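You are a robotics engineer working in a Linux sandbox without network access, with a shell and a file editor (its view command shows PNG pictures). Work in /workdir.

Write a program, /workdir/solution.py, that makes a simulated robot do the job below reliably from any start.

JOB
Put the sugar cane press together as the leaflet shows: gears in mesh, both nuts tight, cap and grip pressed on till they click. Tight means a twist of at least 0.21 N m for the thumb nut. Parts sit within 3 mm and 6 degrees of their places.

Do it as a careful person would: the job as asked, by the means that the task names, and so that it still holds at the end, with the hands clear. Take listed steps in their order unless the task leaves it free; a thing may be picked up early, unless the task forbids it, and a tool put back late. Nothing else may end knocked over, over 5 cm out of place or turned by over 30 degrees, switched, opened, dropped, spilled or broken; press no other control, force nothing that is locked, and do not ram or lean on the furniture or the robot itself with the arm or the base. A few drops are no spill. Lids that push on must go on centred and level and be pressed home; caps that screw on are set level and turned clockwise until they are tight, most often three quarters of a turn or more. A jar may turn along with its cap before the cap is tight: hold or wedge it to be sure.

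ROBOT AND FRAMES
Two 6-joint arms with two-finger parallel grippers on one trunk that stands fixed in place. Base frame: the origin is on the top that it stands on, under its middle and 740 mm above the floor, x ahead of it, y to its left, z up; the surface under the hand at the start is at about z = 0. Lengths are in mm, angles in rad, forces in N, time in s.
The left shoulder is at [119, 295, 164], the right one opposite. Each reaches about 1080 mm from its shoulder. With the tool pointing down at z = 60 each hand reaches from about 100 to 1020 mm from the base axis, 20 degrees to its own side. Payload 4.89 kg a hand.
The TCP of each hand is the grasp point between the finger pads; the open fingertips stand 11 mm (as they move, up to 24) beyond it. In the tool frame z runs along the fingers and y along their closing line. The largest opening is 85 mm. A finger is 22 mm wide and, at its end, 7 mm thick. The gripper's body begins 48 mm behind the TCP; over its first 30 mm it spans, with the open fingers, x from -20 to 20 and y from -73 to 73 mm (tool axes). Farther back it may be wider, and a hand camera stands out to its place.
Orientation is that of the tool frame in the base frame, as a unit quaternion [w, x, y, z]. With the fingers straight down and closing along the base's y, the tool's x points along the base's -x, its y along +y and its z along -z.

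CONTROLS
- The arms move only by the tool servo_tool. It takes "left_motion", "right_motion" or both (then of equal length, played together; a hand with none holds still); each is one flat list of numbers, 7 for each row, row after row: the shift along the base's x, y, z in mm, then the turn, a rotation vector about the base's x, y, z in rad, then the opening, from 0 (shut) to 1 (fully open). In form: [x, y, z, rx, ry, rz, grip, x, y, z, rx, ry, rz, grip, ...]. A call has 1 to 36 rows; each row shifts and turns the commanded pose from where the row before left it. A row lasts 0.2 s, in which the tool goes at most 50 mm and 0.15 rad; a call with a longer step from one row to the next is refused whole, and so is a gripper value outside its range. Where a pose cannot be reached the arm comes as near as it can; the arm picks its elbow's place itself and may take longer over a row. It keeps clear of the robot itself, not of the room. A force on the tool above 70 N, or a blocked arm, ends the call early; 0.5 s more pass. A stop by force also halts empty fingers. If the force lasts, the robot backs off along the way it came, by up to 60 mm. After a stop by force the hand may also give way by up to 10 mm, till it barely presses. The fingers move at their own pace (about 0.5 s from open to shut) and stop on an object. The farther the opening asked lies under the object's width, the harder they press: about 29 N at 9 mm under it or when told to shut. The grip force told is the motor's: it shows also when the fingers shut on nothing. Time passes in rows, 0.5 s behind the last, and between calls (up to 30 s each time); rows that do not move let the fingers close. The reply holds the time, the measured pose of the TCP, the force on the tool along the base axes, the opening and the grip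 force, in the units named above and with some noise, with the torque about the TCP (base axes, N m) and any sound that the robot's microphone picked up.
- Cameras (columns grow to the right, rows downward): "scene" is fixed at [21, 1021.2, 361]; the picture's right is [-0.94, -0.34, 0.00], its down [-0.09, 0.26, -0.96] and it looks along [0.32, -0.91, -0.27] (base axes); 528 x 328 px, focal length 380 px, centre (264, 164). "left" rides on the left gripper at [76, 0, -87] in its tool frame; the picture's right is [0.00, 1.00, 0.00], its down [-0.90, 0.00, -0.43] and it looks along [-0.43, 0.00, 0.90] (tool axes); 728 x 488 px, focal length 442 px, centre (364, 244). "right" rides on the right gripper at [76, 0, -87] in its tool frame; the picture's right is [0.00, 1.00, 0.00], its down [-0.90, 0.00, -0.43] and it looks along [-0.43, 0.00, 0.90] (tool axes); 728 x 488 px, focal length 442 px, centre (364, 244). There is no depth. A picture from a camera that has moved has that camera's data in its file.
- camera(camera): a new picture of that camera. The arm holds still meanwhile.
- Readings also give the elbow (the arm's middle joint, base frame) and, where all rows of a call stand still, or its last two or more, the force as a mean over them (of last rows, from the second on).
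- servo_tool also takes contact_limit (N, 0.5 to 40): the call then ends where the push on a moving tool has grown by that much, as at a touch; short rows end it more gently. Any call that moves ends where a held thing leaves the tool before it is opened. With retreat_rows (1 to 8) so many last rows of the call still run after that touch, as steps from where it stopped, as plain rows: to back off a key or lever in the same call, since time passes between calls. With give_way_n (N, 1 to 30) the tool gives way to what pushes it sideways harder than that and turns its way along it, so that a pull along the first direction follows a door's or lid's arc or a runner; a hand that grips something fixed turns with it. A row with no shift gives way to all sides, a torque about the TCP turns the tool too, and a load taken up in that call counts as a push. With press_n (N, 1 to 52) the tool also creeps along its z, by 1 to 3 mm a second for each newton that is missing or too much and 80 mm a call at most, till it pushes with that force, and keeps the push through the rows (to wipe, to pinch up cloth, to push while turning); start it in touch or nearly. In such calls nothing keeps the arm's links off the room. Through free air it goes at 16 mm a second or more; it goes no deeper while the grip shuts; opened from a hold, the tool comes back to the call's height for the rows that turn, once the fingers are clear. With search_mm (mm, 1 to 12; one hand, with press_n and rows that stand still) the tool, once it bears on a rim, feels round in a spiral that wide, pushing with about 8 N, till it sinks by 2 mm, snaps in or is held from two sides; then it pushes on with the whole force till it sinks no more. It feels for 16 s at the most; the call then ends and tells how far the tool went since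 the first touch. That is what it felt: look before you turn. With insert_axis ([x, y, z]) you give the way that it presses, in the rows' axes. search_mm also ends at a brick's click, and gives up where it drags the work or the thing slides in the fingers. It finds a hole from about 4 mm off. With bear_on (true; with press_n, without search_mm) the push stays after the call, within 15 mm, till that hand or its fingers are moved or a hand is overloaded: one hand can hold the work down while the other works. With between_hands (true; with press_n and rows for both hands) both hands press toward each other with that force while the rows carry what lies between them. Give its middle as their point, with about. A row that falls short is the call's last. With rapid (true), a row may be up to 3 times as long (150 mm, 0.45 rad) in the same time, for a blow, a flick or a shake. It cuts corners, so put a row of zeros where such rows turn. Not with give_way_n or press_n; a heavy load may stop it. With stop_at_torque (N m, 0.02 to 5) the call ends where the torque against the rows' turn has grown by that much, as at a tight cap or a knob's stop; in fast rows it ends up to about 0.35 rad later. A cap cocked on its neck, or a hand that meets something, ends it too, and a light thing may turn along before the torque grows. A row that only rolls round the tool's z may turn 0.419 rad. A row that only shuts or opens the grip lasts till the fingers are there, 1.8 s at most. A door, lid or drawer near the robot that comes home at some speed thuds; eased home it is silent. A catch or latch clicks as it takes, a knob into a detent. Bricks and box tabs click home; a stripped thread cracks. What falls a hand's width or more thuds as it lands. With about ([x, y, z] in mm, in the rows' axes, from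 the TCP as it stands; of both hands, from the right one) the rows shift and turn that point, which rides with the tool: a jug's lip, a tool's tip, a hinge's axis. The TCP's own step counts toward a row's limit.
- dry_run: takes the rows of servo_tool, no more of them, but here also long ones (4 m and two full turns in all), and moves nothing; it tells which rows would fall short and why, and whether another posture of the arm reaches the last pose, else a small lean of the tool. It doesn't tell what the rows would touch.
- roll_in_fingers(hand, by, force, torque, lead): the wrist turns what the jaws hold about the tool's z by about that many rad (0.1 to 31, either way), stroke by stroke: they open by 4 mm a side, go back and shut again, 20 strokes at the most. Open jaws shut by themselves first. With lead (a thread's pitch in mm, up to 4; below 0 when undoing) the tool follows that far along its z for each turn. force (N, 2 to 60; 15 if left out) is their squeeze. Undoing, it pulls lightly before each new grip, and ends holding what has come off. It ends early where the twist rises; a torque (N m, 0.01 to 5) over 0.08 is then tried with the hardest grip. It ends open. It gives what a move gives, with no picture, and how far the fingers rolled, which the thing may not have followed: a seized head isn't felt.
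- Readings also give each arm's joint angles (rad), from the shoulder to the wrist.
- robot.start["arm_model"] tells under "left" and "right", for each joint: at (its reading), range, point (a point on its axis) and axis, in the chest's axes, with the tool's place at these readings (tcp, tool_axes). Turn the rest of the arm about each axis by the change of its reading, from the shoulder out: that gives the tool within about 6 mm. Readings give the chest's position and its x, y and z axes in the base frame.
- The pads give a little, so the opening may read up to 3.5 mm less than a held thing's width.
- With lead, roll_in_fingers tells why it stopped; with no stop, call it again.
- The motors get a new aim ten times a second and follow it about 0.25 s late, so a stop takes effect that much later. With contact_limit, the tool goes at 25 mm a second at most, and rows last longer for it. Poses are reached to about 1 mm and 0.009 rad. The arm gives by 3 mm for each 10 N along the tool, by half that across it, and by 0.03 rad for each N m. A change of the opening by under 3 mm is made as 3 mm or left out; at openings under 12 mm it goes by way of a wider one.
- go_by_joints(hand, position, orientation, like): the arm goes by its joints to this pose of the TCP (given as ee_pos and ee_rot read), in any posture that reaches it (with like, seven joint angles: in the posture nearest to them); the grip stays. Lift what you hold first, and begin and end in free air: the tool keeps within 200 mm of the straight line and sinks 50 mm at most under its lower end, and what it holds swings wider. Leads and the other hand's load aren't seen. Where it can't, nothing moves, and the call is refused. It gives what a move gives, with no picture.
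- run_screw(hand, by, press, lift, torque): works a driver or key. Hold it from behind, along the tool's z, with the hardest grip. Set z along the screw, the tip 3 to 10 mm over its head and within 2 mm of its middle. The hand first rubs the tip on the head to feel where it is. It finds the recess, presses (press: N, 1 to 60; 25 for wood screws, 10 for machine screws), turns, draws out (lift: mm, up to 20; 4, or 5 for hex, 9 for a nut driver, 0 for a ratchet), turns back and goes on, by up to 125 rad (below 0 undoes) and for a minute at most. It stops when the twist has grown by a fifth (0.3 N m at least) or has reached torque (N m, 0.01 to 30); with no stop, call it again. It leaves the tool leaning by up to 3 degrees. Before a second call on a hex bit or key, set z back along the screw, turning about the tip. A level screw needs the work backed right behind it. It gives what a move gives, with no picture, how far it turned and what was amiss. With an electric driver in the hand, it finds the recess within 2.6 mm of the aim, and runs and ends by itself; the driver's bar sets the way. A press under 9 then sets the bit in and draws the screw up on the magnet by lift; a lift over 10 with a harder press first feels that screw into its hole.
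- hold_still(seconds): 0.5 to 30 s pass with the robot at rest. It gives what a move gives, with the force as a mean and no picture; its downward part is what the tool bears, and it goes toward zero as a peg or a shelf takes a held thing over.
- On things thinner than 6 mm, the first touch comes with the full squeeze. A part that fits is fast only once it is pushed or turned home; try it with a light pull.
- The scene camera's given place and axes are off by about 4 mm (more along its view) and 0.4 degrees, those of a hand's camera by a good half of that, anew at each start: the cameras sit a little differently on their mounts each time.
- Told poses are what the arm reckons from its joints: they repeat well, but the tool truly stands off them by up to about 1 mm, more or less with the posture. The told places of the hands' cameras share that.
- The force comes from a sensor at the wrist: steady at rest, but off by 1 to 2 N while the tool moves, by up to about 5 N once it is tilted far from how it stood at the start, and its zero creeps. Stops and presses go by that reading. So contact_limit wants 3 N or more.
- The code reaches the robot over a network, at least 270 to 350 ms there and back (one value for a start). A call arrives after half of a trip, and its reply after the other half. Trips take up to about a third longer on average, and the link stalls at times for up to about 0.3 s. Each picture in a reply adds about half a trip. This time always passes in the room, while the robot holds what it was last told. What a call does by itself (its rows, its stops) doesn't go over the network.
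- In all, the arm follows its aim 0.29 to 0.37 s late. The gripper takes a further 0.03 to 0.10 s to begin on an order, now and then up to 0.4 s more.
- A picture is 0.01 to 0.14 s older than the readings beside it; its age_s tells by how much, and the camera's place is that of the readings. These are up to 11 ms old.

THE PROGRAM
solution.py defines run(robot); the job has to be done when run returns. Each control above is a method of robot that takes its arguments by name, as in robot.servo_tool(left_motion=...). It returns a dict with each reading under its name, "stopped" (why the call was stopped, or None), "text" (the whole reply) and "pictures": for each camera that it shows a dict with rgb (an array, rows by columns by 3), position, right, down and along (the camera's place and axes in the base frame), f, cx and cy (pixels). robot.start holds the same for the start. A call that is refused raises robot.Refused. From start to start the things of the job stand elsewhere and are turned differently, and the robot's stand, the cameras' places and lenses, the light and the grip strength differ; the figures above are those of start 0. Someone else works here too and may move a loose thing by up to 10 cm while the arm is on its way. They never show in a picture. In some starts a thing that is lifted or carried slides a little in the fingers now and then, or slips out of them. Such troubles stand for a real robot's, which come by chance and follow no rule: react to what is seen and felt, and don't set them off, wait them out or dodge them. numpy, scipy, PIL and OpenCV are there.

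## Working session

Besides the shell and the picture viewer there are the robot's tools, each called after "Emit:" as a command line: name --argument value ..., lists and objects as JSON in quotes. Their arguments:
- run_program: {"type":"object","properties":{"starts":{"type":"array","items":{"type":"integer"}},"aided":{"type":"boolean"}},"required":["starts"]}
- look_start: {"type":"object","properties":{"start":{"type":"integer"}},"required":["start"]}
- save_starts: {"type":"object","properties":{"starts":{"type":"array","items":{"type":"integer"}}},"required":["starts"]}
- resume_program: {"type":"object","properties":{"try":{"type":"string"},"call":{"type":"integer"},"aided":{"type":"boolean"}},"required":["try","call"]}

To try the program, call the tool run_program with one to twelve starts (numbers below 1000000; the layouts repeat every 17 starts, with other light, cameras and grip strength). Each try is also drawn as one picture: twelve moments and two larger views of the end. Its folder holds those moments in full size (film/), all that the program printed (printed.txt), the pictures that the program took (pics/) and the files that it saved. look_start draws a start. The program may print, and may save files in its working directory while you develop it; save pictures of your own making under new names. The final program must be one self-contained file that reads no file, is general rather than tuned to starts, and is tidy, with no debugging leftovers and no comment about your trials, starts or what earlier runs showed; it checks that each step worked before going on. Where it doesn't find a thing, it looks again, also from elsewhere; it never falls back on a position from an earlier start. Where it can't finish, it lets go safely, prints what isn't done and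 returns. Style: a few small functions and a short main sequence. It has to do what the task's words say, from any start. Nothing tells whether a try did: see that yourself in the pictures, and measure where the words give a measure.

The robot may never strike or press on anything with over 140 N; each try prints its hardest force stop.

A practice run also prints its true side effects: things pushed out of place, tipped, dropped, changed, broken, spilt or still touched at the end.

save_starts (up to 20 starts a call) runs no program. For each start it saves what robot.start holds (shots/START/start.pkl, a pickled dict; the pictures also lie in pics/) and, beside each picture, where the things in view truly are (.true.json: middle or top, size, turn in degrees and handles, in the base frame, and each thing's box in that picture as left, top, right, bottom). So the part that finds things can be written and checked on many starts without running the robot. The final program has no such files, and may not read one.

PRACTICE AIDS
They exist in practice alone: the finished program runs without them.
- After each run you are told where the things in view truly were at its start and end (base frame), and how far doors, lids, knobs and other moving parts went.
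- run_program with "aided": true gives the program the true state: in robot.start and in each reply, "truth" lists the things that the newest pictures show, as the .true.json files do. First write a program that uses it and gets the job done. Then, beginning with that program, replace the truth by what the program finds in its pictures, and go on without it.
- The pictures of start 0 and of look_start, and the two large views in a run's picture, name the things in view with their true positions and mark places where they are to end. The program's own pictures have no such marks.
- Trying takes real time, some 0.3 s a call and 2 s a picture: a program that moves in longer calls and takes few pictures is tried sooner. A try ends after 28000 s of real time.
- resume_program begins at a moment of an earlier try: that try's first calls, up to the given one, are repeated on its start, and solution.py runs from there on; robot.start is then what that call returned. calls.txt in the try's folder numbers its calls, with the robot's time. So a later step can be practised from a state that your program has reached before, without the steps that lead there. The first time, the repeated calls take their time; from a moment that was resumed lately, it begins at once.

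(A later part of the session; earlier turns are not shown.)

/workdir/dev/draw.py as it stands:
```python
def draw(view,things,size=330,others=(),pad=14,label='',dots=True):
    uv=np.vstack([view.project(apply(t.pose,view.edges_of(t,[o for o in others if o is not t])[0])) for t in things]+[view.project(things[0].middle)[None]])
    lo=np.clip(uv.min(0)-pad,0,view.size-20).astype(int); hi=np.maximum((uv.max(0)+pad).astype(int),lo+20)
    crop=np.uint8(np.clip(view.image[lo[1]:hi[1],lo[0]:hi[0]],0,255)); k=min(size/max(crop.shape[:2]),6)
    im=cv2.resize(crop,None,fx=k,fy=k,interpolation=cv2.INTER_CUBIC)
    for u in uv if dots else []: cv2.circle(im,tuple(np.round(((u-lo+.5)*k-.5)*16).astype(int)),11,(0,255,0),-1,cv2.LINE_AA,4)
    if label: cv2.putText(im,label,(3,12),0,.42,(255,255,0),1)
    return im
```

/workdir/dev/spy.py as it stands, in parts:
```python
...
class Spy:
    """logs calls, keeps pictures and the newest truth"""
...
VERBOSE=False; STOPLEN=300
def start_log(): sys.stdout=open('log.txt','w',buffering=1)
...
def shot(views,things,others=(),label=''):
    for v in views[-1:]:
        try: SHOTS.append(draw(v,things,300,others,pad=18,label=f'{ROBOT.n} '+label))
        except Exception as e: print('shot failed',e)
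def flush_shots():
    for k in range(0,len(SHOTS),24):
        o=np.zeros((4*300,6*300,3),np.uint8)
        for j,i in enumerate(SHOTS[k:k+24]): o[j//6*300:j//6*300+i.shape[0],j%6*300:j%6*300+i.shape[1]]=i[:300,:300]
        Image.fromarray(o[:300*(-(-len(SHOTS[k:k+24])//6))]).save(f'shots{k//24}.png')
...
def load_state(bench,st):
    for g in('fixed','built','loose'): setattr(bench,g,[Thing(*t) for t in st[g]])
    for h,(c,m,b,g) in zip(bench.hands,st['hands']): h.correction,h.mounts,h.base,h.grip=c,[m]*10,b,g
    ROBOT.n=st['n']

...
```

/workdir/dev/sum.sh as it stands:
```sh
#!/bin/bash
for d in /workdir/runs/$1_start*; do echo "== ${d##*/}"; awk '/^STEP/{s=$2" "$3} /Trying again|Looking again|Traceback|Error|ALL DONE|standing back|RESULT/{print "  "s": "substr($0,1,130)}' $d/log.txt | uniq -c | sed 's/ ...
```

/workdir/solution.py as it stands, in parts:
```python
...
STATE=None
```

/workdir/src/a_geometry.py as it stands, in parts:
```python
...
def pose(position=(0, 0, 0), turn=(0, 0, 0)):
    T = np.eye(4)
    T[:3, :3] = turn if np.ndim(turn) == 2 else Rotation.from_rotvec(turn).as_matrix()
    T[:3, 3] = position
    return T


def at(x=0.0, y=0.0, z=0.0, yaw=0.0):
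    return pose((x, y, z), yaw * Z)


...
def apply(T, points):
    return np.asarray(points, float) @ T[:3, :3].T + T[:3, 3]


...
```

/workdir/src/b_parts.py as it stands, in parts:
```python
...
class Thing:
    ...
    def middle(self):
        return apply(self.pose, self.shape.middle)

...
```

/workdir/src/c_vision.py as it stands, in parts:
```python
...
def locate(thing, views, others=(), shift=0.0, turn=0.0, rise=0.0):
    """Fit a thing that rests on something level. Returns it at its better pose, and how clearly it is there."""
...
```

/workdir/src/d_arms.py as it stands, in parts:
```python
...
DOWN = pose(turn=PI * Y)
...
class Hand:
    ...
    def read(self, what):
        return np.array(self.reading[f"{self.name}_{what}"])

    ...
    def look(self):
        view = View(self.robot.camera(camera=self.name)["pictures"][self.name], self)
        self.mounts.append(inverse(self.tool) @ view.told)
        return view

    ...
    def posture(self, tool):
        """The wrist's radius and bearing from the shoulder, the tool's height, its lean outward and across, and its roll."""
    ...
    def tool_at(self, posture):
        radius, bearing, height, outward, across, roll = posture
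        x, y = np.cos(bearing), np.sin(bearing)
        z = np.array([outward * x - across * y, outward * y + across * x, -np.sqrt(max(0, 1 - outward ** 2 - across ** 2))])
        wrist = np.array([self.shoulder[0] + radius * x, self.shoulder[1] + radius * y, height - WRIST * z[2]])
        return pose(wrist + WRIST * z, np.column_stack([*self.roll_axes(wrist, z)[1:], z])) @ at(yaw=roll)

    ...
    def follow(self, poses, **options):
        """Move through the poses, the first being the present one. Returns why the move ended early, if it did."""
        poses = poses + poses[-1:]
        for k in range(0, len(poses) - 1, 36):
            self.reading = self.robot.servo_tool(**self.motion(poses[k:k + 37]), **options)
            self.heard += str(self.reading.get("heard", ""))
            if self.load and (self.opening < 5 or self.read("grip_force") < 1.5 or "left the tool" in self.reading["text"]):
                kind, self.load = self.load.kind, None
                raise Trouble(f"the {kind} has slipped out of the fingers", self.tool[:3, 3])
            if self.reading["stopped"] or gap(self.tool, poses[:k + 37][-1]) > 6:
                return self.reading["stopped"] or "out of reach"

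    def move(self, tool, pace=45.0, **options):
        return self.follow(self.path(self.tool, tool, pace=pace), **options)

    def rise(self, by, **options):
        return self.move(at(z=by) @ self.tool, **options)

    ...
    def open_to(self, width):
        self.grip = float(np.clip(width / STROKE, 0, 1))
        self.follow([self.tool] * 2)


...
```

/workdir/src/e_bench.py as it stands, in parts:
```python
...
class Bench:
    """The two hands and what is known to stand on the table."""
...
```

View /workdir/runs/022_start10/shots0.png

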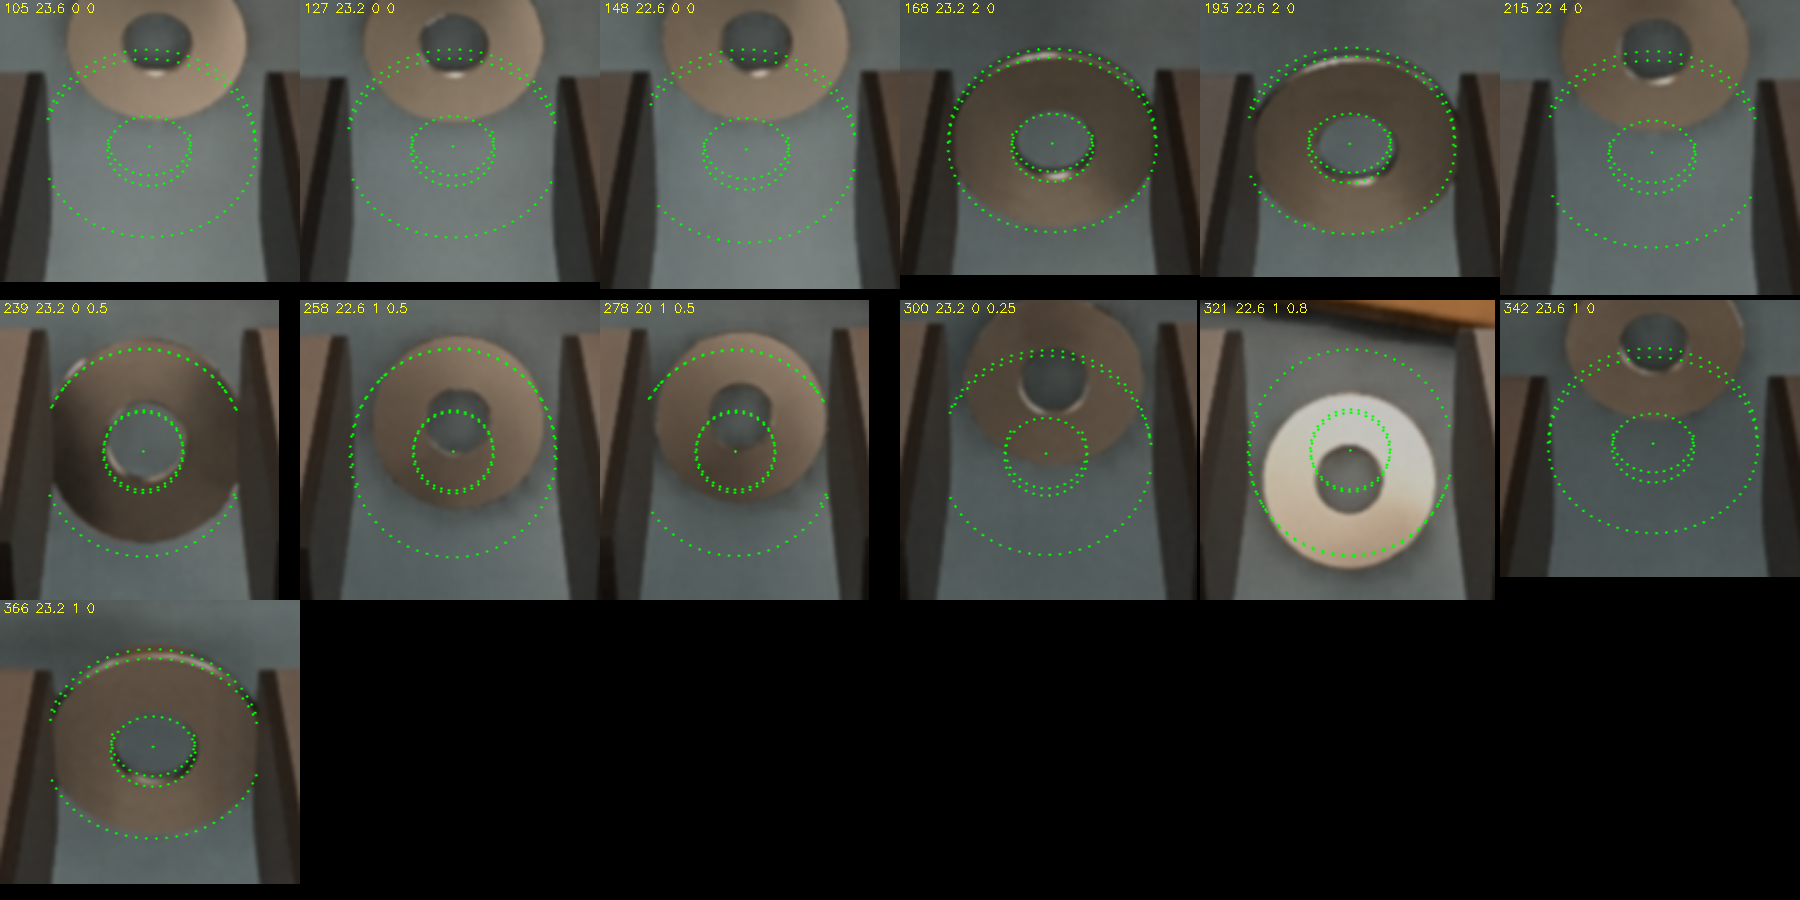

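```bash
cd /workdir; cat dev/build.py; grep -n "STEP 2" -A12 runs/027_start8/log.txt | cut -c1-200 | head -20; sed -n '455,466p' runs/027_start8/calls.txt; grep "^TRY" runs/022_start10/log.txt | cut -c1-200
```

```text
"""python3 dev/build.py [dev main file [last step [state file]]] -> solution.py"""
import sys,glob,base64,pickle
src=''.join(open(f).read() for f in sorted(glob.glob('/workdir/src/*.py')))
if len(sys.argv)>1:
    src+='\n\n'+open('/workdir/dev/draw.py').read()+'\n'+open('/workdir/dev/spy.py').read()
    src+='\n'+open(f'/workdir/dev/{sys.argv[1]}').read()
    src+=f'\nLAST={sys.argv[2] if len(sys.argv)>2 else 99}\nSTATE=None\n'
    if len(sys.argv)>3:
        b=open(sys.argv[3],'rb').read(); src+=f'STATE={base64.b64encode(b)!r}\nARM_MODEL={pickle.load(open("/workdir/shots/0/start.pkl","rb"))["arm_model"]!r}\n'; print('resume at call',pickle.loads(b)['n'])
open('/workdir/solution.py','w').write(src); compile(src,'solution.py','exec'); print(len(src.splitlines()),'lines')
253:STEP 2 washer
254-   #366 t=725.0 servo_tool right {} pos=[500.4, -430.2, 410.4] F=[-0.5, 0.4, 0.0] M=[-0.05, -0.06, -0.05] open=43.6 |  | ['left_mean force=[0.1, -0.84, 0.54]', 'right_mean force=[-0.8, -0.42, 0.62
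255-  #369 plan left washer mid [381.68 489.85  18.  ] yaw 0.0 tilt 0.0 from [372.09   0.25  36.66  -0.17  -0.05   0.09] room [ 4.42 25.     inf] to [487.8  305.    19.66] [-0.17 -0.04  0.04] room [ 5
256-   #370 t=727.9 servo_tool left {} pos=[500.0, 429.8, 410.4] F=[0.1, -0.9, 0.5] M=[0.12, 0.0, -0.01] open=38.4 |  | ['left_mean force=[0.12, -0.94, 0.57]', 'right_mean force=[-0.4, 0.48, -0.03]', 
257-   #373 t=734.8 servo_tool left {} pos=[383.6, 490.0, 66.3] F=[-0.6, -0.9, 0.7] M=[0.13, -0.11, 0.0] open=38.4 |  | ["left joints allow a turn about the tool's z of=[4.363, -1.571]"]
258-   #376 t=739.8 servo_tool left {} pos=[383.8, 491.7, 64.7] F=[-1.1, -0.9, 0.5] M=[0.13, -0.17, 0.0] open=38.4 |  | ['left_mean force=[-0.84, -0.75, 0.28]', 'right_mean force=[-0.45, 0.49, 0.03]',
259-  #377 examine washer mid [381.8  490.06  18.58] yaw 0.0 tilt 0.0 moved [0.12 0.21 0.58] 0deg clear 0.74 true [382.0, 490.0, 18.0] yaw -83.0 tilt 0
260-   #378 t=742.0 servo_tool left {} pos=[384.0, 491.7, 65.5] F=[-0.9, -0.6, 0.1] M=[0.08, -0.14, 0.0] open=38.4 |  | ["left joints allow a turn about the tool's z of=[2.967, -3.142]"]
261-   #379 t=744.4 servo_tool left {'contact_limit': 8} pos=[384.0, 491.7, 37.7] F=[-0.7, -1.0, 0.6] M=[0.15, -0.13, -0.01] open=38.4 |  | ["left joints allow a turn about the tool's z of=[2.967, -3.
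262-   #380 t=746.0 servo_tool left {} pos=[384.0, 491.7, 37.8] F=[-0.6, -0.8, 0.7] M=[0.12, -0.11, -0.01] open=23.2 |  | ['left_mean force=[-0.61, -0.89, 0.71]', 'right_mean force=[-0.58, 0.52, 0.07]
263-   #382 t=752.3 servo_tool left {} pos=[488.6, 305.0, 34.2] F=[-0.5, -1.0, 0.7] M=[0.15, -0.09, -0.03] open=22.8 |  | ["left joints allow a turn about the tool's z of=[2.967, -2.967]"]
264-  #383 load moved [-3.37  0.    3.88] 6.0deg
265-   #384 t=755.3 servo_tool left {'contact_limit': 4} pos=[487.3, 305.0, 28.9] F=[-0.4, -0.8, 0.2] M=[0.11, -0.07, -0.04] open=22.8 |  | ["left joints allow a turn about the tool's z of=[2.967, -2.
455 877.9 s dry_run
456 878.3 s dry_run
457 880.1 s servo_tool
458 880.6 s dry_run
459 881.0 s dry_run
460 886.0 s servo_tool
461 886.3 s camera
462 887.0 s dry_run
463 892.0 s servo_tool
464 892.4 s camera
465 894.4 s servo_tool
466 896.0 s servo_tool
TRY 23.6 0 0 0.59 z23.3 F0.3 o31.3 g0.0 | z23.6 F0.9 o27.3 g0.1 | shut z24.1 F3.0 o22.9 g3.3 | up z26.3 F-1.1 o24.4 g0.0 | z48.0 F-0.5 o24.4 g0.0 | true [376.0, 509.0, 1.0] yaw 75.0 tilt 180
TRY 23.2 0 0 0.59 z23.1 F0.3 o31.3 g0.0 | z23.4 F1.1 o27.3 g0.2 | shut z23.6 F0.4 o23.2 g0.0 | up z26.5 F-0.7 o23.2 g0.0 | z48.2 F-1.0 o23.2 g0.0 | true [376.0, 509.0, 1.0] yaw 74.0 tilt 180
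TRY 22.6 0 0 0.61 z23.2 F0.7 o31.3 g0.0 | z23.6 F0.8 o26.4 g0.0 | shut z24.4 F2.5 o23.2 g2.3 | up z26.3 F-0.5 o22.3 g0.1 | z48.6 F-0.8 o22.3 g0.0 | true [375.0, 509.0, 1.0] yaw 73.0 tilt 180
TRY 23.2 2 0 0.58 z23.2 F0.3 o31.6 g0.1 | z23.5 F1.4 o26.4 g0.1 | z23.5 F6.2 o26.4 g0.4 | shut z23.7 F6.3 o23.5 g8.0 | up z25.5 F-0.6 o23.5 g8.0 | z47.7 F-0.7 o23.5 g8.2 | true [375.0, 509.0, 25.0] ya
TRY 22.6 2 0 0.56 z23.3 F0.7 o30.7 g0.1 | z23.6 F1.4 o26.1 g0.5 | z23.5 F6.1 o26.1 g0.0 | shut z23.7 F7.0 o24.1 g10.3 | up z25.7 F-0.2 o24.1 g9.5 | z48.1 F-1.0 o23.5 g9.3 | true [375.0, 509.0, 25.0] y
TRY 22 4 0 0.58 z23.2 F0.5 o30.7 g0.0 | z23.5 F1.5 o26.1 g0.3 | z23.4 F12.4 o26.1 g1.1 | shut z23.6 F12.9 o23.5 g4.6 | up z26.2 F-0.3 o21.5 g0.0 | z48.4 F-0.1 o21.5 g0.1 | true [375.0, 510.0, 1.0] yaw
TRY 23.2 0 0.5 0.62 z25.6 F0.3 o30.7 g0.1 | z25.8 F0.0 o26.7 g0.1 | shut z26.2 F0.8 o22.0 g4.1 | up z28.9 F-1.3 o21.5 g2.7 | z50.9 F-1.7 o21.5 g2.8 | true [374.0, 509.0, 25.0] yaw 76.0 tilt 179
TRY 22.6 1 0.5 0.64 z25.5 F0.1 o31.6 g0.0 | z25.8 F0.4 o26.4 g0.3 | z25.8 F2.4 o26.4 g0.1 | shut z26.0 F4.1 o22.0 g3.8 | up z28.0 F-1.0 o23.5 g0.0 | z50.1 F-1.3 o23.5 g0.1 | 
TRY 20 1 0.5 0.61 z25.6 F-0.2 o31.6 g0.0 | z26.1 F0.7 o23.5 g0.9 | z26.0 F2.8 o23.5 g0.3 | shut z27.5 F5.5 o19.7 g4.0 | up z28.1 F-1.0 o20.9 g0.1 LEFT| z49.7 F-1.5 o20.9 g0.0 | true [370.0, 509.0, 1.0
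TRY 23.2 0 0.25 0.65 z25.5 F0.2 o30.7 g0.0 | z25.8 F0.7 o26.7 g0.0 | shut z26.0 F0.6 o22.9 g0.3 | up z28.4 F-0.7 o22.9 g0.0 | z50.8 F-1.2 o22.9 g0.0 | true [369.0, 510.0, 1.0] yaw 78.0 tilt 180
TRY 22.6 1 0.8 0.60 z24.0 F-0.1 o30.7 g0.0 | z24.2 F0.4 o26.1 g0.3 | z24.2 F3.1 o26.1 g0.0 | shut z24.2 F2.0 o23.5 g0.1 | up z27.0 F-1.2 o23.5 g0.0 | z48.9 F-1.7 o23.5 g0.1 | 
TRY 23.6 1 0 0.56 z23.1 F0.3 o30.7 g0.1 | z23.4 F1.4 o27.5 g0.0 | z23.3 F3.5 o27.5 g0.1 | shut z24.3 F6.2 o22.9 g5.3 | up z25.6 F-0.2 o24.9 g0.1 | z48.4 F-0.8 o24.9 g0.1 | true [368.0, 510.0, 1.0] yaw
TRY 23.2 1 0 0.58 z23.4 F0.4 o30.7 g0.1 | z23.7 F0.8 o26.7 g0.2 | z23.7 F3.0 o26.7 g0.1 | shut z23.9 F3.1 o22.9 g5.3 | up z26.5 F-0.4 o22.9 g5.6 | z48.2 F-0.5 o22.9 g5.5 | true [367.0, 511.0, 26.0] ya
```

```bash
cd /workdir; cat > dev/main5.py <<'EOF'
"""dev only: pinch a washer from the bare table"""
import random
TESTS=[(to,how,f) for to in (23.4,22.8,22.0,20.5) for how,f in (('row',1),('row',3),('row',7),('press',4),('press',12),('press',30))]*2
random.Random(1).shuffle(TESTS)
def run(robot):
    global ROBOT, VERBOSE
    start_log(); ROBOT=robot=Spy(robot); robot.keep=False
    robot.start.setdefault('arm_model',ARM_MODEL)
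    bench=Bench(robot); load_state(bench,pickle.loads(base64.b64decode(STATE))); hand=bench.hands[0]; hand.grip=38/85
    def st(): return f"z{hand.tool[2,3]:.1f} F{hand.read('ft_force')[2]:.1f} o{hand.opening} g{hand.read('grip_force')} {'LEFT' if 'left the tool' in hand.reading['text'] else ''}{'STOP' if 'passed' in hand.reading['text'] else ''}|"
    try:
        part=min((t for t in bench.loose if t.kind=='washer'),key=lambda t:abs(t.middle[1]-490)); part.pose=at(483,305,0)
        for k,(to,how,f) in enumerate(TESTS):
            out=[]
            tool=hand.tool_at((*hand.posture(pose(part.middle)@DOWN)[:2],24,0,0,.1*(k%8)-.4))
            hand.move(at(z=22)@tool); v=hand.look()
            tr=[u for u in robot.truth if u['name']=='washer' and u['centre'][2]<5]
            if tr: part.pose=at(*tr[0]['centre'][:2],0)
            seen,clear=locate(part,[v],[],shift=3); part.pose=seen.pose
            tool[:2,3]=seen.middle[:2]
            hand.grip=31/85
            hand.move(at(z=5)@tool); hand.move(at(z=4)@tool)
            hand.rise(-9,pace=.8,contact_limit=3)
            hand.open_to(to+3.7); out.append(st())
            if how=='row':
                hand.rise(-f); out.append(st()); hand.open_to(to); out.append('shut '+st()); up=f
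            else:
                hand.follow([hand.tool]*5,press_n=f); out.append(st()); hand.grip=to/85; hand.follow([hand.tool]*5,press_n=f); out.append('shut '+st()); up=1
            hand.rise(up+3,pace=1); out.append('up '+st()); light=hand.read('grip_force')>2
            hand.rise(22,pace=8); out.append(st()); ok=hand.read('grip_force')>2
            print('TRY',to,how,f,'OK' if ok else 'lost' if light else 'no',*out,np.round(part.middle[:2]))
            if ok: hand.rise(-26,pace=3,contact_limit=4)
            hand.open_to(34)
    except Exception: traceback.print_exc(file=sys.stdout)
    flush_shots()
EOF
python3 dev/build.py main5.py 99 runs/027_start8/state2.pkl
```

```text
resume at call 364
1775 lines
```

Emit:
resume_program --try "027_start8" --call 465 --aided true

```text
start 8: the program ran to its end; ended at 1857 s after 536 calls; force stops 1, the hardest at 70 N; side effects: none; picture: runs/028_start8/film.png
truly, at the start (base frame, mm): side roller middle [299.0, 398.0, 58.0], turned -20.0 degrees; drive roller middle [580.0, 201.0, 23.0], turned -159.0 degrees; side roller middle [527.0, 103.0, 58.0], turned 149.0 degrees; spacer tube middle [395.0, 381.0, 52.0], turned -83.0 degrees; spacer tube middle [402.0, 321.0, 52.0], turned -83.0 degrees; top plate middle [577.0, -332.0, 5.0], turned -87.0 degrees; bronze bushing middle [457.0, 32.0, 7.0], turned -164.0 degrees; gear wheel middle [288.0, 204.0, 7.0], turned 107.0 degrees; bronze bushing middle [342.0, -240.0, 7.0], turned -52.0 degrees; bronze bushing middle [312.0, 53.0, 7.0], turned 84.0 degrees; gear wheel middle [282.0, 290.0, 7.0], turned 94.0 degrees; press crank middle [413.0, -342.0, 20.0], turned -97.0 degrees; thumb nut middle [219.0, 89.0, 7.0], turned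 -92.0 degrees; thumb nut middle [354.0, -180.0, 7.0], turned -49.0 degrees; crank grip middle [188.0, -363.0, 13.0], turned -83.0 degrees; shaft cap middle [276.0, -294.0, 8.0], turned -146.0 degrees
truly, at the end (base frame, mm):
```

```bash
cd /workdir; grep -E "^TRY|Error|Trace" runs/028_start8/log.txt | sort -k2,2nr -k3,3 -k4,4n | cut -c1-200
```

```text
TRY 23.4 press 4 OK z23.4 F1.8 o27.6 g0.3 | z23.3 F6.3 o27.6 g0.3 | shut z23.6 F4.7 o22.8 g3.5 | up z26.3 F0.0 o22.8 g3.7 | z49.2 F-0.3 o22.8 g3.2 | [483. 301.]
TRY 23.4 press 4 no z23.2 F2.0 o27.6 g0.2 | z23.2 F3.7 o27.6 g0.1 | shut z23.8 F3.8 o22.4 g2.9 | up z26.6 F0.1 o24.8 g0.0 LEFT| z48.5 F0.0 o24.8 g0.1 | [482. 306.]
TRY 23.4 press 12 lost z23.5 F2.7 o27.6 g0.3 | z23.5 F11.4 o27.6 g0.2 | shut z23.7 F12.4 o23.2 g5.5 | up z23.7 F3.6 o23.2 g5.2 | z44.8 F-1.4 o24.4 g0.0 | [481. 305.]
TRY 23.4 press 12 no z23.4 F2.0 o27.2 g0.0 | z23.2 F11.9 o27.2 g0.4 | shut z24.4 F0.4 o23.6 g0.1 STOP| up z29.8 F0.1 o23.6 g0.0 | z51.7 F0.1 o24.0 g0.0 | [480. 305.]
TRY 23.4 press 30 lost z23.5 F1.4 o26.8 g0.0 | z23.3 F28.2 o27.6 g3.1 | shut z23.5 F29.0 o23.2 g9.2 | up z23.6 F21.0 o23.2 g7.4 | z37.2 F-0.1 o23.6 g0.1 LEFT| [483. 298.]
TRY 23.4 press 30 no z23.2 F1.4 o27.6 g0.2 | z23.1 F27.6 o26.0 g2.0 | shut z23.4 F32.2 o22.0 g3.9 | up z23.5 F21.6 o21.6 g1.3 | z37.1 F-0.3 o24.0 g0.0 LEFT| [483. 305.]
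TRY 23.4 row 1 no z23.3 F1.5 o27.6 g0.1 | z23.2 F3.5 o27.6 g0.2 | shut z23.9 F5.1 o22.4 g3.4 | up z25.7 F0.1 o24.4 g0.1 LEFT| z47.0 F0.1 o24.4 g0.2 | [483. 306.]
TRY 23.4 row 1 no z23.3 F1.6 o27.6 g0.2 | z23.3 F3.4 o27.6 g0.8 | shut z23.4 F3.6 o24.0 g0.8 | up z26.4 F0.3 o24.0 g0.9 | z47.9 F0.1 o24.0 g1.0 | [481. 303.]
TRY 23.4 row 3 no z23.5 F2.0 o26.8 g0.4 | z23.3 F9.0 o26.8 g0.5 | shut z23.6 F9.7 o23.2 g3.2 | up z26.5 F1.1 o22.0 g0.0 | z48.1 F0.3 o22.0 g0.1 | [482. 306.]
TRY 23.4 row 3 no z23.6 F1.8 o26.8 g0.1 | z23.5 F8.7 o26.8 g0.5 | shut z23.7 F9.3 o23.6 g7.2 | up z26.0 F0.5 o24.0 g0.0 | z48.4 F-0.1 o24.0 g0.1 | [482. 306.]
TRY 23.4 row 7 no z23.4 F2.6 o27.6 g0.0 | z23.3 F19.8 o28.1 g1.5 | shut z23.8 F23.2 o21.2 g1.5 | up z26.2 F-0.7 o24.0 g0.1 | z48.4 F-0.1 o24.0 g0.0 | [488. 293.]
TRY 23.4 row 7 no z23.5 F0.7 o26.8 g0.0 | z23.3 F19.3 o27.2 g1.3 | shut z23.6 F21.1 o21.6 g1.4 | up z25.5 F0.0 o24.4 g0.0 | z47.5 F-0.4 o24.4 g0.1 | [486. 301.]
TRY 22.8 press 4 no z23.4 F1.4 o26.4 g0.3 | z23.3 F3.1 o26.4 g0.3 | shut z24.3 F4.6 o22.4 g0.3 | up z27.4 F-0.3 o22.4 g0.2 | z49.3 F-0.7 o22.4 g0.0 | [483. 305.]
TRY 22.8 press 4 no z23.6 F1.8 o26.0 g0.1 | z23.6 F3.4 o26.0 g0.0 | shut z23.8 F3.7 o21.2 g0.1 | up z26.2 F-0.1 o21.2 g0.0 | z47.9 F-0.7 o21.2 g0.1 | [487. 296.]
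TRY 22.8 press 12 OK z23.6 F2.0 o26.4 g0.3 | z23.6 F11.9 o26.4 g1.4 | shut z23.5 F9.4 o22.8 g4.4 | up z23.5 F1.0 o22.8 g4.5 | z45.3 F-0.3 o22.8 g3.9 | [482. 300.]
TRY 22.8 press 12 no z23.5 F1.3 o26.0 g0.4 | z23.4 F11.7 o26.0 g0.5 | shut z23.6 F9.2 o21.2 g0.7 | up z23.7 F0.7 o21.2 g0.4 | z46.2 F0.0 o21.2 g0.1 | [487. 295.]
TRY 22.8 press 30 lost z23.3 F1.4 o27.2 g0.1 | z23.3 F29.1 o24.4 g2.9 | shut z23.5 F30.6 o20.4 g3.9 | up z23.5 F19.6 o20.4 g3.2 | z38.1 F-0.4 o22.4 g0.0 LEFT| [487. 293.]
TRY 22.8 press 30 lost z23.5 F1.4 o26.0 g0.5 | z23.2 F30.6 o27.2 g2.9 | shut z23.5 F28.6 o22.4 g6.4 | up z23.6 F18.2 o21.6 g2.1 | z38.4 F-1.0 o24.0 g0.0 LEFT| [486. 302.]
TRY 22.8 row 1 no z23.3 F2.3 o26.8 g0.0 | z23.3 F4.2 o26.8 g0.5 | shut z24.5 F6.1 o22.4 g4.9 | up z26.4 F0.3 o23.6 g0.0 LEFT| z48.5 F-0.1 o23.6 g0.0 | [481. 307.]
TRY 22.8 row 1 no z23.4 F2.1 o26.8 g0.4 | z23.4 F4.0 o26.8 g0.2 | shut z23.6 F3.8 o23.6 g9.0 | up z25.7 F0.6 o24.0 g0.0 | z47.8 F0.0 o24.0 g0.1 | [480. 304.]
TRY 22.8 row 3 OK z23.5 F1.9 o26.8 g0.2 | z23.4 F9.4 o26.8 g0.0 | shut z23.7 F9.7 o23.6 g8.4 | up z26.5 F-0.3 o23.6 g8.4 | z48.4 F-0.1 o23.6 g8.4 | [480. 305.]
TRY 22.8 row 3 no z23.3 F2.2 o26.8 g0.0 | z23.1 F9.3 o27.2 g0.1 | shut z23.4 F9.2 o23.2 g0.9 | up z26.6 F0.1 o23.2 g0.7 | z48.4 F-0.5 o23.2 g0.9 | [480. 305.]
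TRY 22.8 row 7 OK z23.5 F1.8 o26.4 g0.0 | z23.3 F19.8 o26.8 g1.5 | shut z23.5 F20.0 o23.2 g8.1 | up z25.9 F-0.3 o22.8 g7.7 | z47.8 F-0.5 o22.8 g7.3 | [479. 305.]
TRY 22.8 row 7 no z23.5 F1.2 o26.8 g0.0 | z23.4 F19.5 o27.2 g1.5 | shut z23.7 F20.6 o22.8 g9.4 | up z25.7 F0.6 o20.0 g0.0 | z31.4 F-0.2 o23.2 g0.1 LEFT| [482. 299.]
TRY 22.0 press 4 no z23.5 F0.9 o26.4 g0.2 | z23.5 F2.8 o26.4 g0.5 | shut z25.5 F5.7 o19.2 g0.0 | up z28.2 F-0.5 o22.4 g0.0 | z50.2 F-0.8 o22.4 g0.0 | [483. 304.]
TRY 22.0 press 4 no z23.5 F2.4 o25.6 g0.2 | z23.4 F4.3 o25.6 g0.3 | shut z23.7 F1.0 o22.8 g0.1 | up z27.2 F0.6 o22.8 g0.0 | z49.1 F0.7 o22.8 g0.1 | [482. 307.]
TRY 22.0 press 12 OK z23.5 F2.7 o25.2 g0.1 | z23.4 F9.9 o25.2 g0.1 | shut z23.7 F1.6 o22.8 g2.5 LEFT| up z27.4 F-0.3 o22.8 g3.1 | z49.3 F0.1 o22.8 g2.1 | [480. 305.]
TRY 22.0 press 12 no z23.4 F2.6 o25.2 g0.0 | z23.3 F11.6 o25.2 g0.0 | shut z23.4 F11.3 o22.4 g0.0 | up z23.7 F0.2 o22.4 g0.1 | z46.0 F-0.9 o22.4 g0.1 | [487. 294.]
TRY 22.0 press 30 OK z23.5 F1.8 o26.0 g0.1 | z23.6 F28.7 o23.6 g5.2 | shut z23.7 F31.9 o22.8 g37.3 | up z23.6 F2.0 o22.8 g2.7 LEFT| z45.1 F-0.1 o22.8 g3.3 | [482. 304.]
TRY 22.0 press 30 lost z23.5 F1.6 o26.0 g0.2 | z23.4 F28.5 o23.6 g2.3 | shut z23.4 F38.0 o22.8 g9.5 | up z23.4 F18.0 o25.6 g7.5 | z36.8 F-0.1 o21.6 g0.1 LEFT| [484. 290.]
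TRY 22.0 row 1 no z23.3 F1.1 o26.0 g0.4 | z23.3 F2.9 o26.0 g0.1 | shut z23.6 F2.9 o23.6 g11.0 | up z26.1 F-0.7 o20.0 g0.1 | z48.0 F-1.0 o23.2 g0.0 | [484. 288.]
TRY 22.0 row 1 no z23.5 F1.5 o25.6 g0.2 | z23.4 F3.2 o25.6 g0.5 | shut z25.6 F9.9 o18.8 g3.2 | up z25.7 F0.0 o22.0 g0.0 LEFT| z47.6 F-0.7 o22.0 g0.1 | [480. 305.]
TRY 22.0 row 3 no z23.5 F1.2 o26.0 g0.1 | z23.4 F8.1 o26.0 g0.5 | shut z23.7 F9.2 o20.0 g0.4 | up z26.4 F-0.1 o23.2 g0.2 | z48.3 F-0.1 o23.2 g0.2 | [486. 291.]
TRY 22.0 row 3 no z23.5 F2.5 o25.6 g0.1 | z23.4 F9.4 o25.6 g0.0 | shut z23.6 F11.8 o23.6 g38.9 | up z25.4 F2.7 o22.4 g0.1 LEFT| z47.1 F-0.4 o22.4 g0.1 | [481. 307.]
TRY 22.0 row 7 no z23.4 F2.1 o25.6 g0.5 | z23.2 F19.8 o26.0 g0.9 | shut z23.5 F22.8 o20.4 g3.3 | up z25.7 F-0.2 o22.8 g0.1 LEFT| z47.2 F-0.4 o22.8 g0.0 | [487. 292.]
TRY 22.0 row 7 no z23.6 F1.7 o25.6 g0.1 | z23.5 F19.6 o26.0 g1.2 | shut z23.8 F20.3 o20.8 g3.0 | up z24.7 F0.6 o22.8 g0.1 LEFT| z46.5 F-1.1 o22.8 g0.1 | [486. 297.]
TRY 20.5 press 4 no z23.5 F2.3 o25.2 g0.1 | z23.5 F3.1 o25.2 g0.0 | shut z25.5 F0.8 o20.8 g0.1 LEFT| up z29.4 F0.0 o20.8 g0.1 | z51.7 F-0.8 o20.8 g0.0 | [484. 287.]
TRY 20.5 press 4 no z23.6 F1.9 o24.4 g0.4 | z23.6 F3.4 o24.4 g0.0 | shut z25.6 F3.8 o20.4 g0.1 | up z27.9 F0.1 o20.4 g0.0 | z50.2 F-0.7 o20.4 g0.1 | [483. 305.]
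TRY 20.5 press 12 no z23.5 F2.1 o24.0 g0.2 | z23.4 F11.8 o24.0 g0.6 | shut z23.5 F11.4 o22.8 g19.8 | up z25.6 F1.7 o20.8 g0.1 LEFT| z47.5 F-1.0 o20.8 g0.1 | [484. 294.]
TRY 20.5 press 12 no z23.7 F1.8 o24.0 g0.0 | z23.7 F14.5 o24.4 g0.8 | shut z23.7 F11.8 o18.4 g0.1 | up z23.8 F0.3 o21.2 g0.1 | z45.8 F-0.3 o21.2 g0.0 | [487. 295.]
TRY 20.5 press 30 OK z23.6 F2.4 o24.4 g0.1 | z23.6 F29.0 o23.2 g8.3 | shut z23.6 F28.8 o23.2 g18.9 | up z23.6 F20.0 o23.2 g18.5 | z39.3 F-0.3 o22.8 g18.9 | [481. 304.]
TRY 20.5 press 30 lost z24.1 F3.7 o22.8 g2.9 | z23.4 F30.1 o23.6 g4.9 | shut z23.4 F30.2 o23.6 g17.7 | up z23.5 F18.8 o23.2 g16.7 | z36.8 F0.4 o20.4 g0.2 LEFT| [482. 306.]
TRY 20.5 row 1 no z23.6 F1.4 o24.4 g0.1 | z23.6 F3.0 o24.4 g0.3 | shut z23.9 F5.8 o22.4 g19.0 | up z25.8 F0.5 o20.8 g0.0 LEFT| z47.9 F-0.2 o20.8 g0.1 | [484. 300.]
TRY 20.5 row 1 no z23.8 F2.3 o24.0 g0.0 | z23.8 F3.9 o24.0 g0.6 | shut z25.7 F9.2 o16.8 g0.8 | up z25.8 F0.7 o20.8 g0.1 LEFT| z47.7 F-0.1 o20.8 g0.2 | [481. 306.]
TRY 20.5 row 3 OK z23.5 F2.2 o24.0 g0.1 | z23.4 F9.2 o24.0 g0.6 | shut z23.5 F11.9 o23.2 g19.1 | up z26.5 F0.2 o22.8 g18.5 | z48.3 F-0.5 o22.8 g18.4 | [481. 305.]
TRY 20.5 row 3 no z23.7 F1.8 o24.0 g0.6 | z23.5 F8.4 o24.0 g1.0 | shut z23.7 F9.1 o19.2 g0.0 | up z26.0 F-0.2 o19.2 g0.0 | z48.2 F-1.2 o19.2 g0.0 | [486. 298.]
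TRY 20.5 row 7 no z23.5 F1.9 o24.8 g0.2 | z23.3 F19.6 o25.2 g1.4 | shut z23.5 F19.2 o22.8 g19.4 | up z25.7 F1.9 o20.8 g0.5 LEFT| z47.5 F-0.4 o20.8 g0.0 | [484. 291.]
TRY 20.5 row 7 no z23.7 F1.5 o24.0 g0.5 | z23.5 F19.3 o24.4 g1.9 | shut z25.7 F4.2 o15.9 g0.1 LEFT| up z34.4 F-0.2 o20.4 g0.1 | z56.6 F-0.1 o20.4 g0.0 | [483. 305.]
```

```bash
cd /workdir; for b in 019 024 026 027; do dev/sum.sh $b | grep -E "==|slipped|sit right|tilted" | tr '\n' ' ' | sed 's/== /\n/g; s/Trying again: the//g; s/has slipped out of the fingers/SLIP/g; s/  */ /g'; done; echo; for r in runs/0{24,26,27}_start*; do grep -H -A60 "Trying again: the washer has slipped" $r/log.txt | grep -E "truth|new " | head -3 | cut -c1-220; done
```

```text
019_start0 
019_start1 
019_start2 
019_start3 
019_start4 
019_start5 
019_start6 
019_start7 
024_start10 3 side: side roller SLIP. 19 grip: grip SLIP. 
024_start11 
024_start12 
024_start13 0 pan: pan SLIP. 6 plate: plate SLIP. 
024_start14 5 spacer: spacer SLIP. 12 nut: nut SLIP. 
024_start15 
024_start8 6 plate: plate SLIP. 
024_start9 
026_start10 5 spacer: spacer SLIP. 
026_start12 
026_start15 
026_start16 
026_start17 6 plate: plate SLIP. 7 bushing: bushing SLIP. 9 bushing: bushing SLIP. 2 19 grip: grip SLIP. 
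026_start20 17 crank: crank SLIP. 
026_start21 2 drive: drive roller SLIP. 
026_start8 6 plate: plate SLIP. 
027_start11 
027_start14 1 cap: Trying again: (set-up) the cap does not sit right in the fingers 
027_start18 
027_start19 
027_start22 
027_start23 
027_start8 5 2 washer: washer SLIP 
027_start9 3 3 washer: washer SLIP 
runs/027_start8/log.txt-   new washer mid [482.95 303.38   1.  ] yaw 0.0 tilt 0.0 true [483.0, 303.0, 1.0] yaw -106.0 tilt 0
runs/027_start8/log.txt-   truth {('washer', (483.0, 303.0, 1.0), -106.0, 0), ('washer', (388.0, 440.0, 18.0), -83.0, 0)}
runs/027_start8/log.txt-   new washer mid [482.17 304.1    1.  ] yaw 0.0 tilt 0.0 true [483.0, 304.0, 1.0] yaw -105.0 tilt 0
runs/027_start9/log.txt-   new washer mid [575.87 485.58   1.  ] yaw 0.0 tilt 0.0 true [575.0, 486.0, 1.0] yaw -87.0 tilt 0
runs/027_start9/log.txt-   truth {('washer', (575.0, 486.0, 1.0), -87.0, 0), ('washer', (308.0, 357.0, 18.0), -88.0, 0)}
runs/027_start9/log.txt-   new washer mid [575.95 485.16   1.  ] yaw 0.0 tilt 0.0 true [575.0, 485.0, 1.0] yaw -87.0 tilt 0
```

View /workdir/start0/pics/000_scene.png

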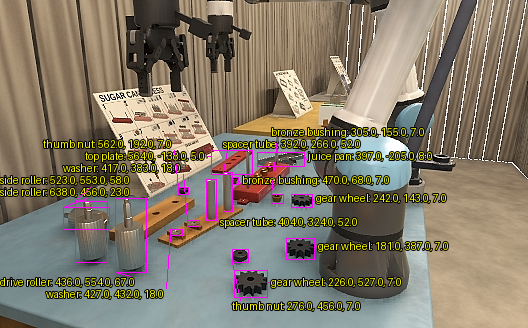

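```bash
cd /workdir; cat > dev/main5.py <<'EOF'
"""dev only: pinch a washer from the bare table"""
import random
TESTS=[('quick',22.8,0),('quick',21,0),('quick',0,0),('step3',23.4,0),('step3',22.9,0),('wide',23.2,0),('roll',4,0),('roll',10,0),('step3',23.2,.4),('step3',23.2,.75),('hover',23.0,0),('quick',22,.5)]*5
random.Random(2).shuffle(TESTS)
def run(robot):
    global ROBOT, VERBOSE
    start_log(); ROBOT=robot=Spy(robot); robot.keep=False
    robot.start.setdefault('arm_model',ARM_MODEL)
    bench=Bench(robot); load_state(bench,pickle.loads(base64.b64decode(STATE))); hand=bench.hands[0]; hand.grip=38/85
    def st(): return f"z{hand.tool[2,3]:.1f} F{hand.read('ft_force')[2]:.1f} o{hand.opening} g{hand.read('grip_force')} {'LEFT' if 'left the tool' in hand.reading['text'] else ''}{'STOP' if 'passed' in hand.reading['text'] else ''}|"
    def tw(): return [(u['centre'],u.get('tilt')) for u in robot.truth if u['name']=='washer' and abs(u['centre'][1]-part.middle[1])<40]
    try:
        part=min((t for t in bench.loose if t.kind=='washer'),key=lambda t:abs(t.middle[1]-490)); part.pose=at(483,305,0)
        for k,(how,to,lean) in enumerate(TESTS):
            out=[]
            tool=hand.tool_at((*hand.posture(pose(part.middle)@DOWN)[:2],24,0,0,.1*(k%8)-.4))
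            hand.move(at(z=22)@tool); v=hand.look()
            tr=[u for u in robot.truth if u['name']=='washer' and u['centre'][2]<5]
            if tr: part.pose=at(*tr[0]['centre'][:2],0)
            seen,clear=locate(part,[v],[],shift=3); part.pose=seen.pose
            tool[:2,3]=seen.middle[:2]
            if lean:
                tool=tool@at(z=24)@pose(turn=lean*Y)@at(z=-24)
                tip=min(apply(tool,[(x,0,24) for x in(-11,11)]),key=lambda p:p[2]); tool[:3,3]+=seen.middle-tip-Z
            hand.grip=31/85
            hand.move(at(z=5)@tool); hand.move(at(z=4)@tool)
            hand.rise(-9,pace=.8,contact_limit=3)
            if how=='quick':
                hand.open_to(26.5); hand.rise(-1); hand.grip=to/85; T=hand.tool
                hand.follow([T,T,at(z=3)@T,at(z=8)@T]); out.append('up '+st())
            elif how=='roll':
                hand.rise(-1); hand.reading=robot.roll_in_fingers(hand='left',by=-0.6,force=to,lead=-0.5); out.append('roll '+st()+str(hand.reading['stopped']))
                hand.grip=(hand.opening-.3)/85
                hand.rise(4,pace=1); out.append('up '+st())
            else:
                if how!='wide': hand.open_to(to+3.1)
                hand.rise(0.8 if how=='hover' else -2); out.append(st()); hand.open_to(to); out.append('shut '+st())
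                if k<30: v=hand.look(); shot([v],[part],[],f'{k} {how}'); out.append(str(tw()))
                hand.rise(5,pace=1); out.append('up '+st())
            hand.rise(22,pace=8); out.append(st()); ok=hand.read('grip_force')>.5
            print('TRY',how,to,lean,'OK' if ok else 'no',k,*out)
            hand.rise(-28,pace=3,contact_limit=4) if ok else 0
            hand.open_to(34)
    except Exception: traceback.print_exc(file=sys.stdout)
    flush_shots()
EOF
python3 dev/build.py main5.py 99 runs/027_start8/state2.pkl
```

```text
resume at call 364
1785 lines
```

Emit:
resume_program --try "027_start8" --call 465 --aided true

```text
start 8: the program ran to its end; ended at 927 s after 18 calls; force stops 1, the hardest at 70 N; side effects: cp washer0 is still touched; picture: runs/029_start8/film.png
truly, at the start (base frame, mm): side roller middle [299.0, 398.0, 58.0], turned -20.0 degrees; drive roller middle [580.0, 201.0, 23.0], turned -159.0 degrees; side roller middle [527.0, 103.0, 58.0], turned 149.0 degrees; spacer tube middle [395.0, 381.0, 52.0], turned -83.0 degrees; spacer tube middle [402.0, 321.0, 52.0], turned -83.0 degrees; top plate middle [577.0, -332.0, 5.0], turned -87.0 degrees; bronze bushing middle [457.0, 32.0, 7.0], turned -164.0 degrees; gear wheel middle [288.0, 204.0, 7.0], turned 107.0 degrees; bronze bushing middle [342.0, -240.0, 7.0], turned -52.0 degrees; bronze bushing middle [312.0, 53.0, 7.0], turned 84.0 degrees; gear wheel middle [282.0, 290.0, 7.0], turned 94.0 degrees; press crank middle [413.0, -342.0, 20.0], turned -97.0 degrees; thumb nut middle [219.0, 89.0, 7.0], turned -92.0 degrees; thumb nut middle [354.0, -180.0, 7.0], turned -49.0 degrees; crank grip middle [188.0, -363.0, 13.0], turned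 -83.0 degrees; shaft cap middle [276.0, -294.0, 8.0], turned -146.0 degrees
truly, at the end (base frame, mm): juice pan middle [110.0, -181.0, 8.0], turned -68.0 degrees; drive roller middle [580.0, 201.0, 23.0], turned -159.0 degrees; side roller middle [527.0, 103.0, 58.0], turned 149.0 degrees; washer middle [482.0, 306.0, 1.0], turned -107.0 degrees; spacer tube middle [402.0, 321.0, 52.0], turned -83.0 degrees; top plate middle [577.0, -332.0, 5.0], turned -87.0 degrees; bronze bushing middle [457.0, 32.0, 7.0], turned -164.0 degrees; bronze bushing middle [342.0, -240.0, 7.0], turned -52.0 degrees; gear wheel middle [93.0, 194.0, 7.0], turned 6.0 degrees; press crank middle [413.0, -342.0, 20.0], turned -97.0 degrees; crank grip middle [514.0, -110.0, 31.0], turned -1.0 degrees; shaft cap middle [276.0, -294.0, 8.0], turned -146.0 degrees; roller holder middle [532.0, 399.0, 10.0], turned -67.0 degrees; parts board middle [392.0, 405.0, 13.0], turned -83.0 degrees; leaflet middle [714.0, 50.0, 133.0], turned -90.0 degrees
```

```bash
cd /workdir; grep -E "^TRY|Error|Trace" runs/029_start8/log.txt | sort -k2,2 -k3,3nr -k4,4n | cut -c5-210; grep -m2 roll_in runs/029_start8/log.txt | cut -c1-700
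```

```text
eback (most recent call last):
quick 21 0 no 0 up z30.0 F0.0 o20.8 g0.0 | z52.0 F0.1 o20.8 g0.1 |
   #381 t=926.1 roll_in_fingers left {'hand': 'left', 'by': -0.6, 'force': 10, 'lead': -0.5} pos=[483.3, 305.3, 25.5] F=[0.4, -0.7, 1.3] M=[0.1, -0.05, 0.0] open=0.0 | the force on the tool passed its limit at 70 N (the readings are from after the stop); the commanded pose is now the measured one | ['stops so far=1, the hardest at 70 N', 'fingers rolled=0.0', 'strokes=0']
```

```bash
cd /workdir; sed -i "s/('quick',0,0),//; s/('roll',4,0),('roll',10,0),/('step3',23.7,0),/" dev/main5.py; python3 dev/build.py main5.py 99 runs/027_start8/state2.pkl
```

```text
resume at call 364
1785 lines
```

Emit:
resume_program --try "027_start8" --call 465 --aided true

```text
start 8: the program ran to its end; ended at 1856 s after 557 calls; force stops 0; side effects: none; picture: runs/030_start8/film.png
truly, at the start (base frame, mm): side roller middle [299.0, 398.0, 58.0], turned -20.0 degrees; drive roller middle [580.0, 201.0, 23.0], turned -159.0 degrees; side roller middle [527.0, 103.0, 58.0], turned 149.0 degrees; spacer tube middle [395.0, 381.0, 52.0], turned -83.0 degrees; spacer tube middle [402.0, 321.0, 52.0], turned -83.0 degrees; top plate middle [577.0, -332.0, 5.0], turned -87.0 degrees; bronze bushing middle [457.0, 32.0, 7.0], turned -164.0 degrees; gear wheel middle [288.0, 204.0, 7.0], turned 107.0 degrees; bronze bushing middle [342.0, -240.0, 7.0], turned -52.0 degrees; bronze bushing middle [312.0, 53.0, 7.0], turned 84.0 degrees; gear wheel middle [282.0, 290.0, 7.0], turned 94.0 degrees; press crank middle [413.0, -342.0, 20.0], turned -97.0 degrees; thumb nut middle [219.0, 89.0, 7.0], turned -92.0 degrees; thumb nut middle [354.0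, -180.0, 7.0], turned -49.0 degrees; crank grip middle [188.0, -363.0, 13.0], turned -83.0 degrees; shaft cap middle [276.0, -294.0, 8.0], turned -146.0 degrees
truly, at the end (base frame, mm): juice pan middle [110.0, -181.0, 8.0], turned -68.0 degrees; drive roller middle [580.0, 201.0, 23.0], turned -159.0 degrees; side roller middle [527.0, 103.0, 58.0], turned 149.0 degrees; spacer tube middle [395.0, 381.0, 52.0], turned -83.0 degrees; washer middle [464.0, 305.0, 1.0], turned -107.0 degrees; spacer tube middle [402.0, 321.0, 52.0], turned -83.0 degrees; top plate middle [577.0, -332.0, 5.0], turned -87.0 degrees; bronze bushing middle [457.0, 32.0, 7.0], turned -164.0 degrees; bronze bushing middle [342.0, -240.0, 7.0], turned -52.0 degrees; gear wheel middle [93.0, 194.0, 7.0], turned 6.0 degrees; press crank middle [413.0, -342.0, 20.0], turned -97.0 degrees; crank grip middle [514.0, -110.0, 31.0], turned -1.0 degrees; shaft cap middle [276.0, -294.0, 8.0], turned -146.0 degrees; roller holder middle [532.0, 399.0, 10.0], turned -67.0 degrees; parts board middle [392.0, 405.0, 13.0], turned -83.0 degrees; leaflet middle [714.0, 50.0, 133.0], turned -90.0 degrees
```

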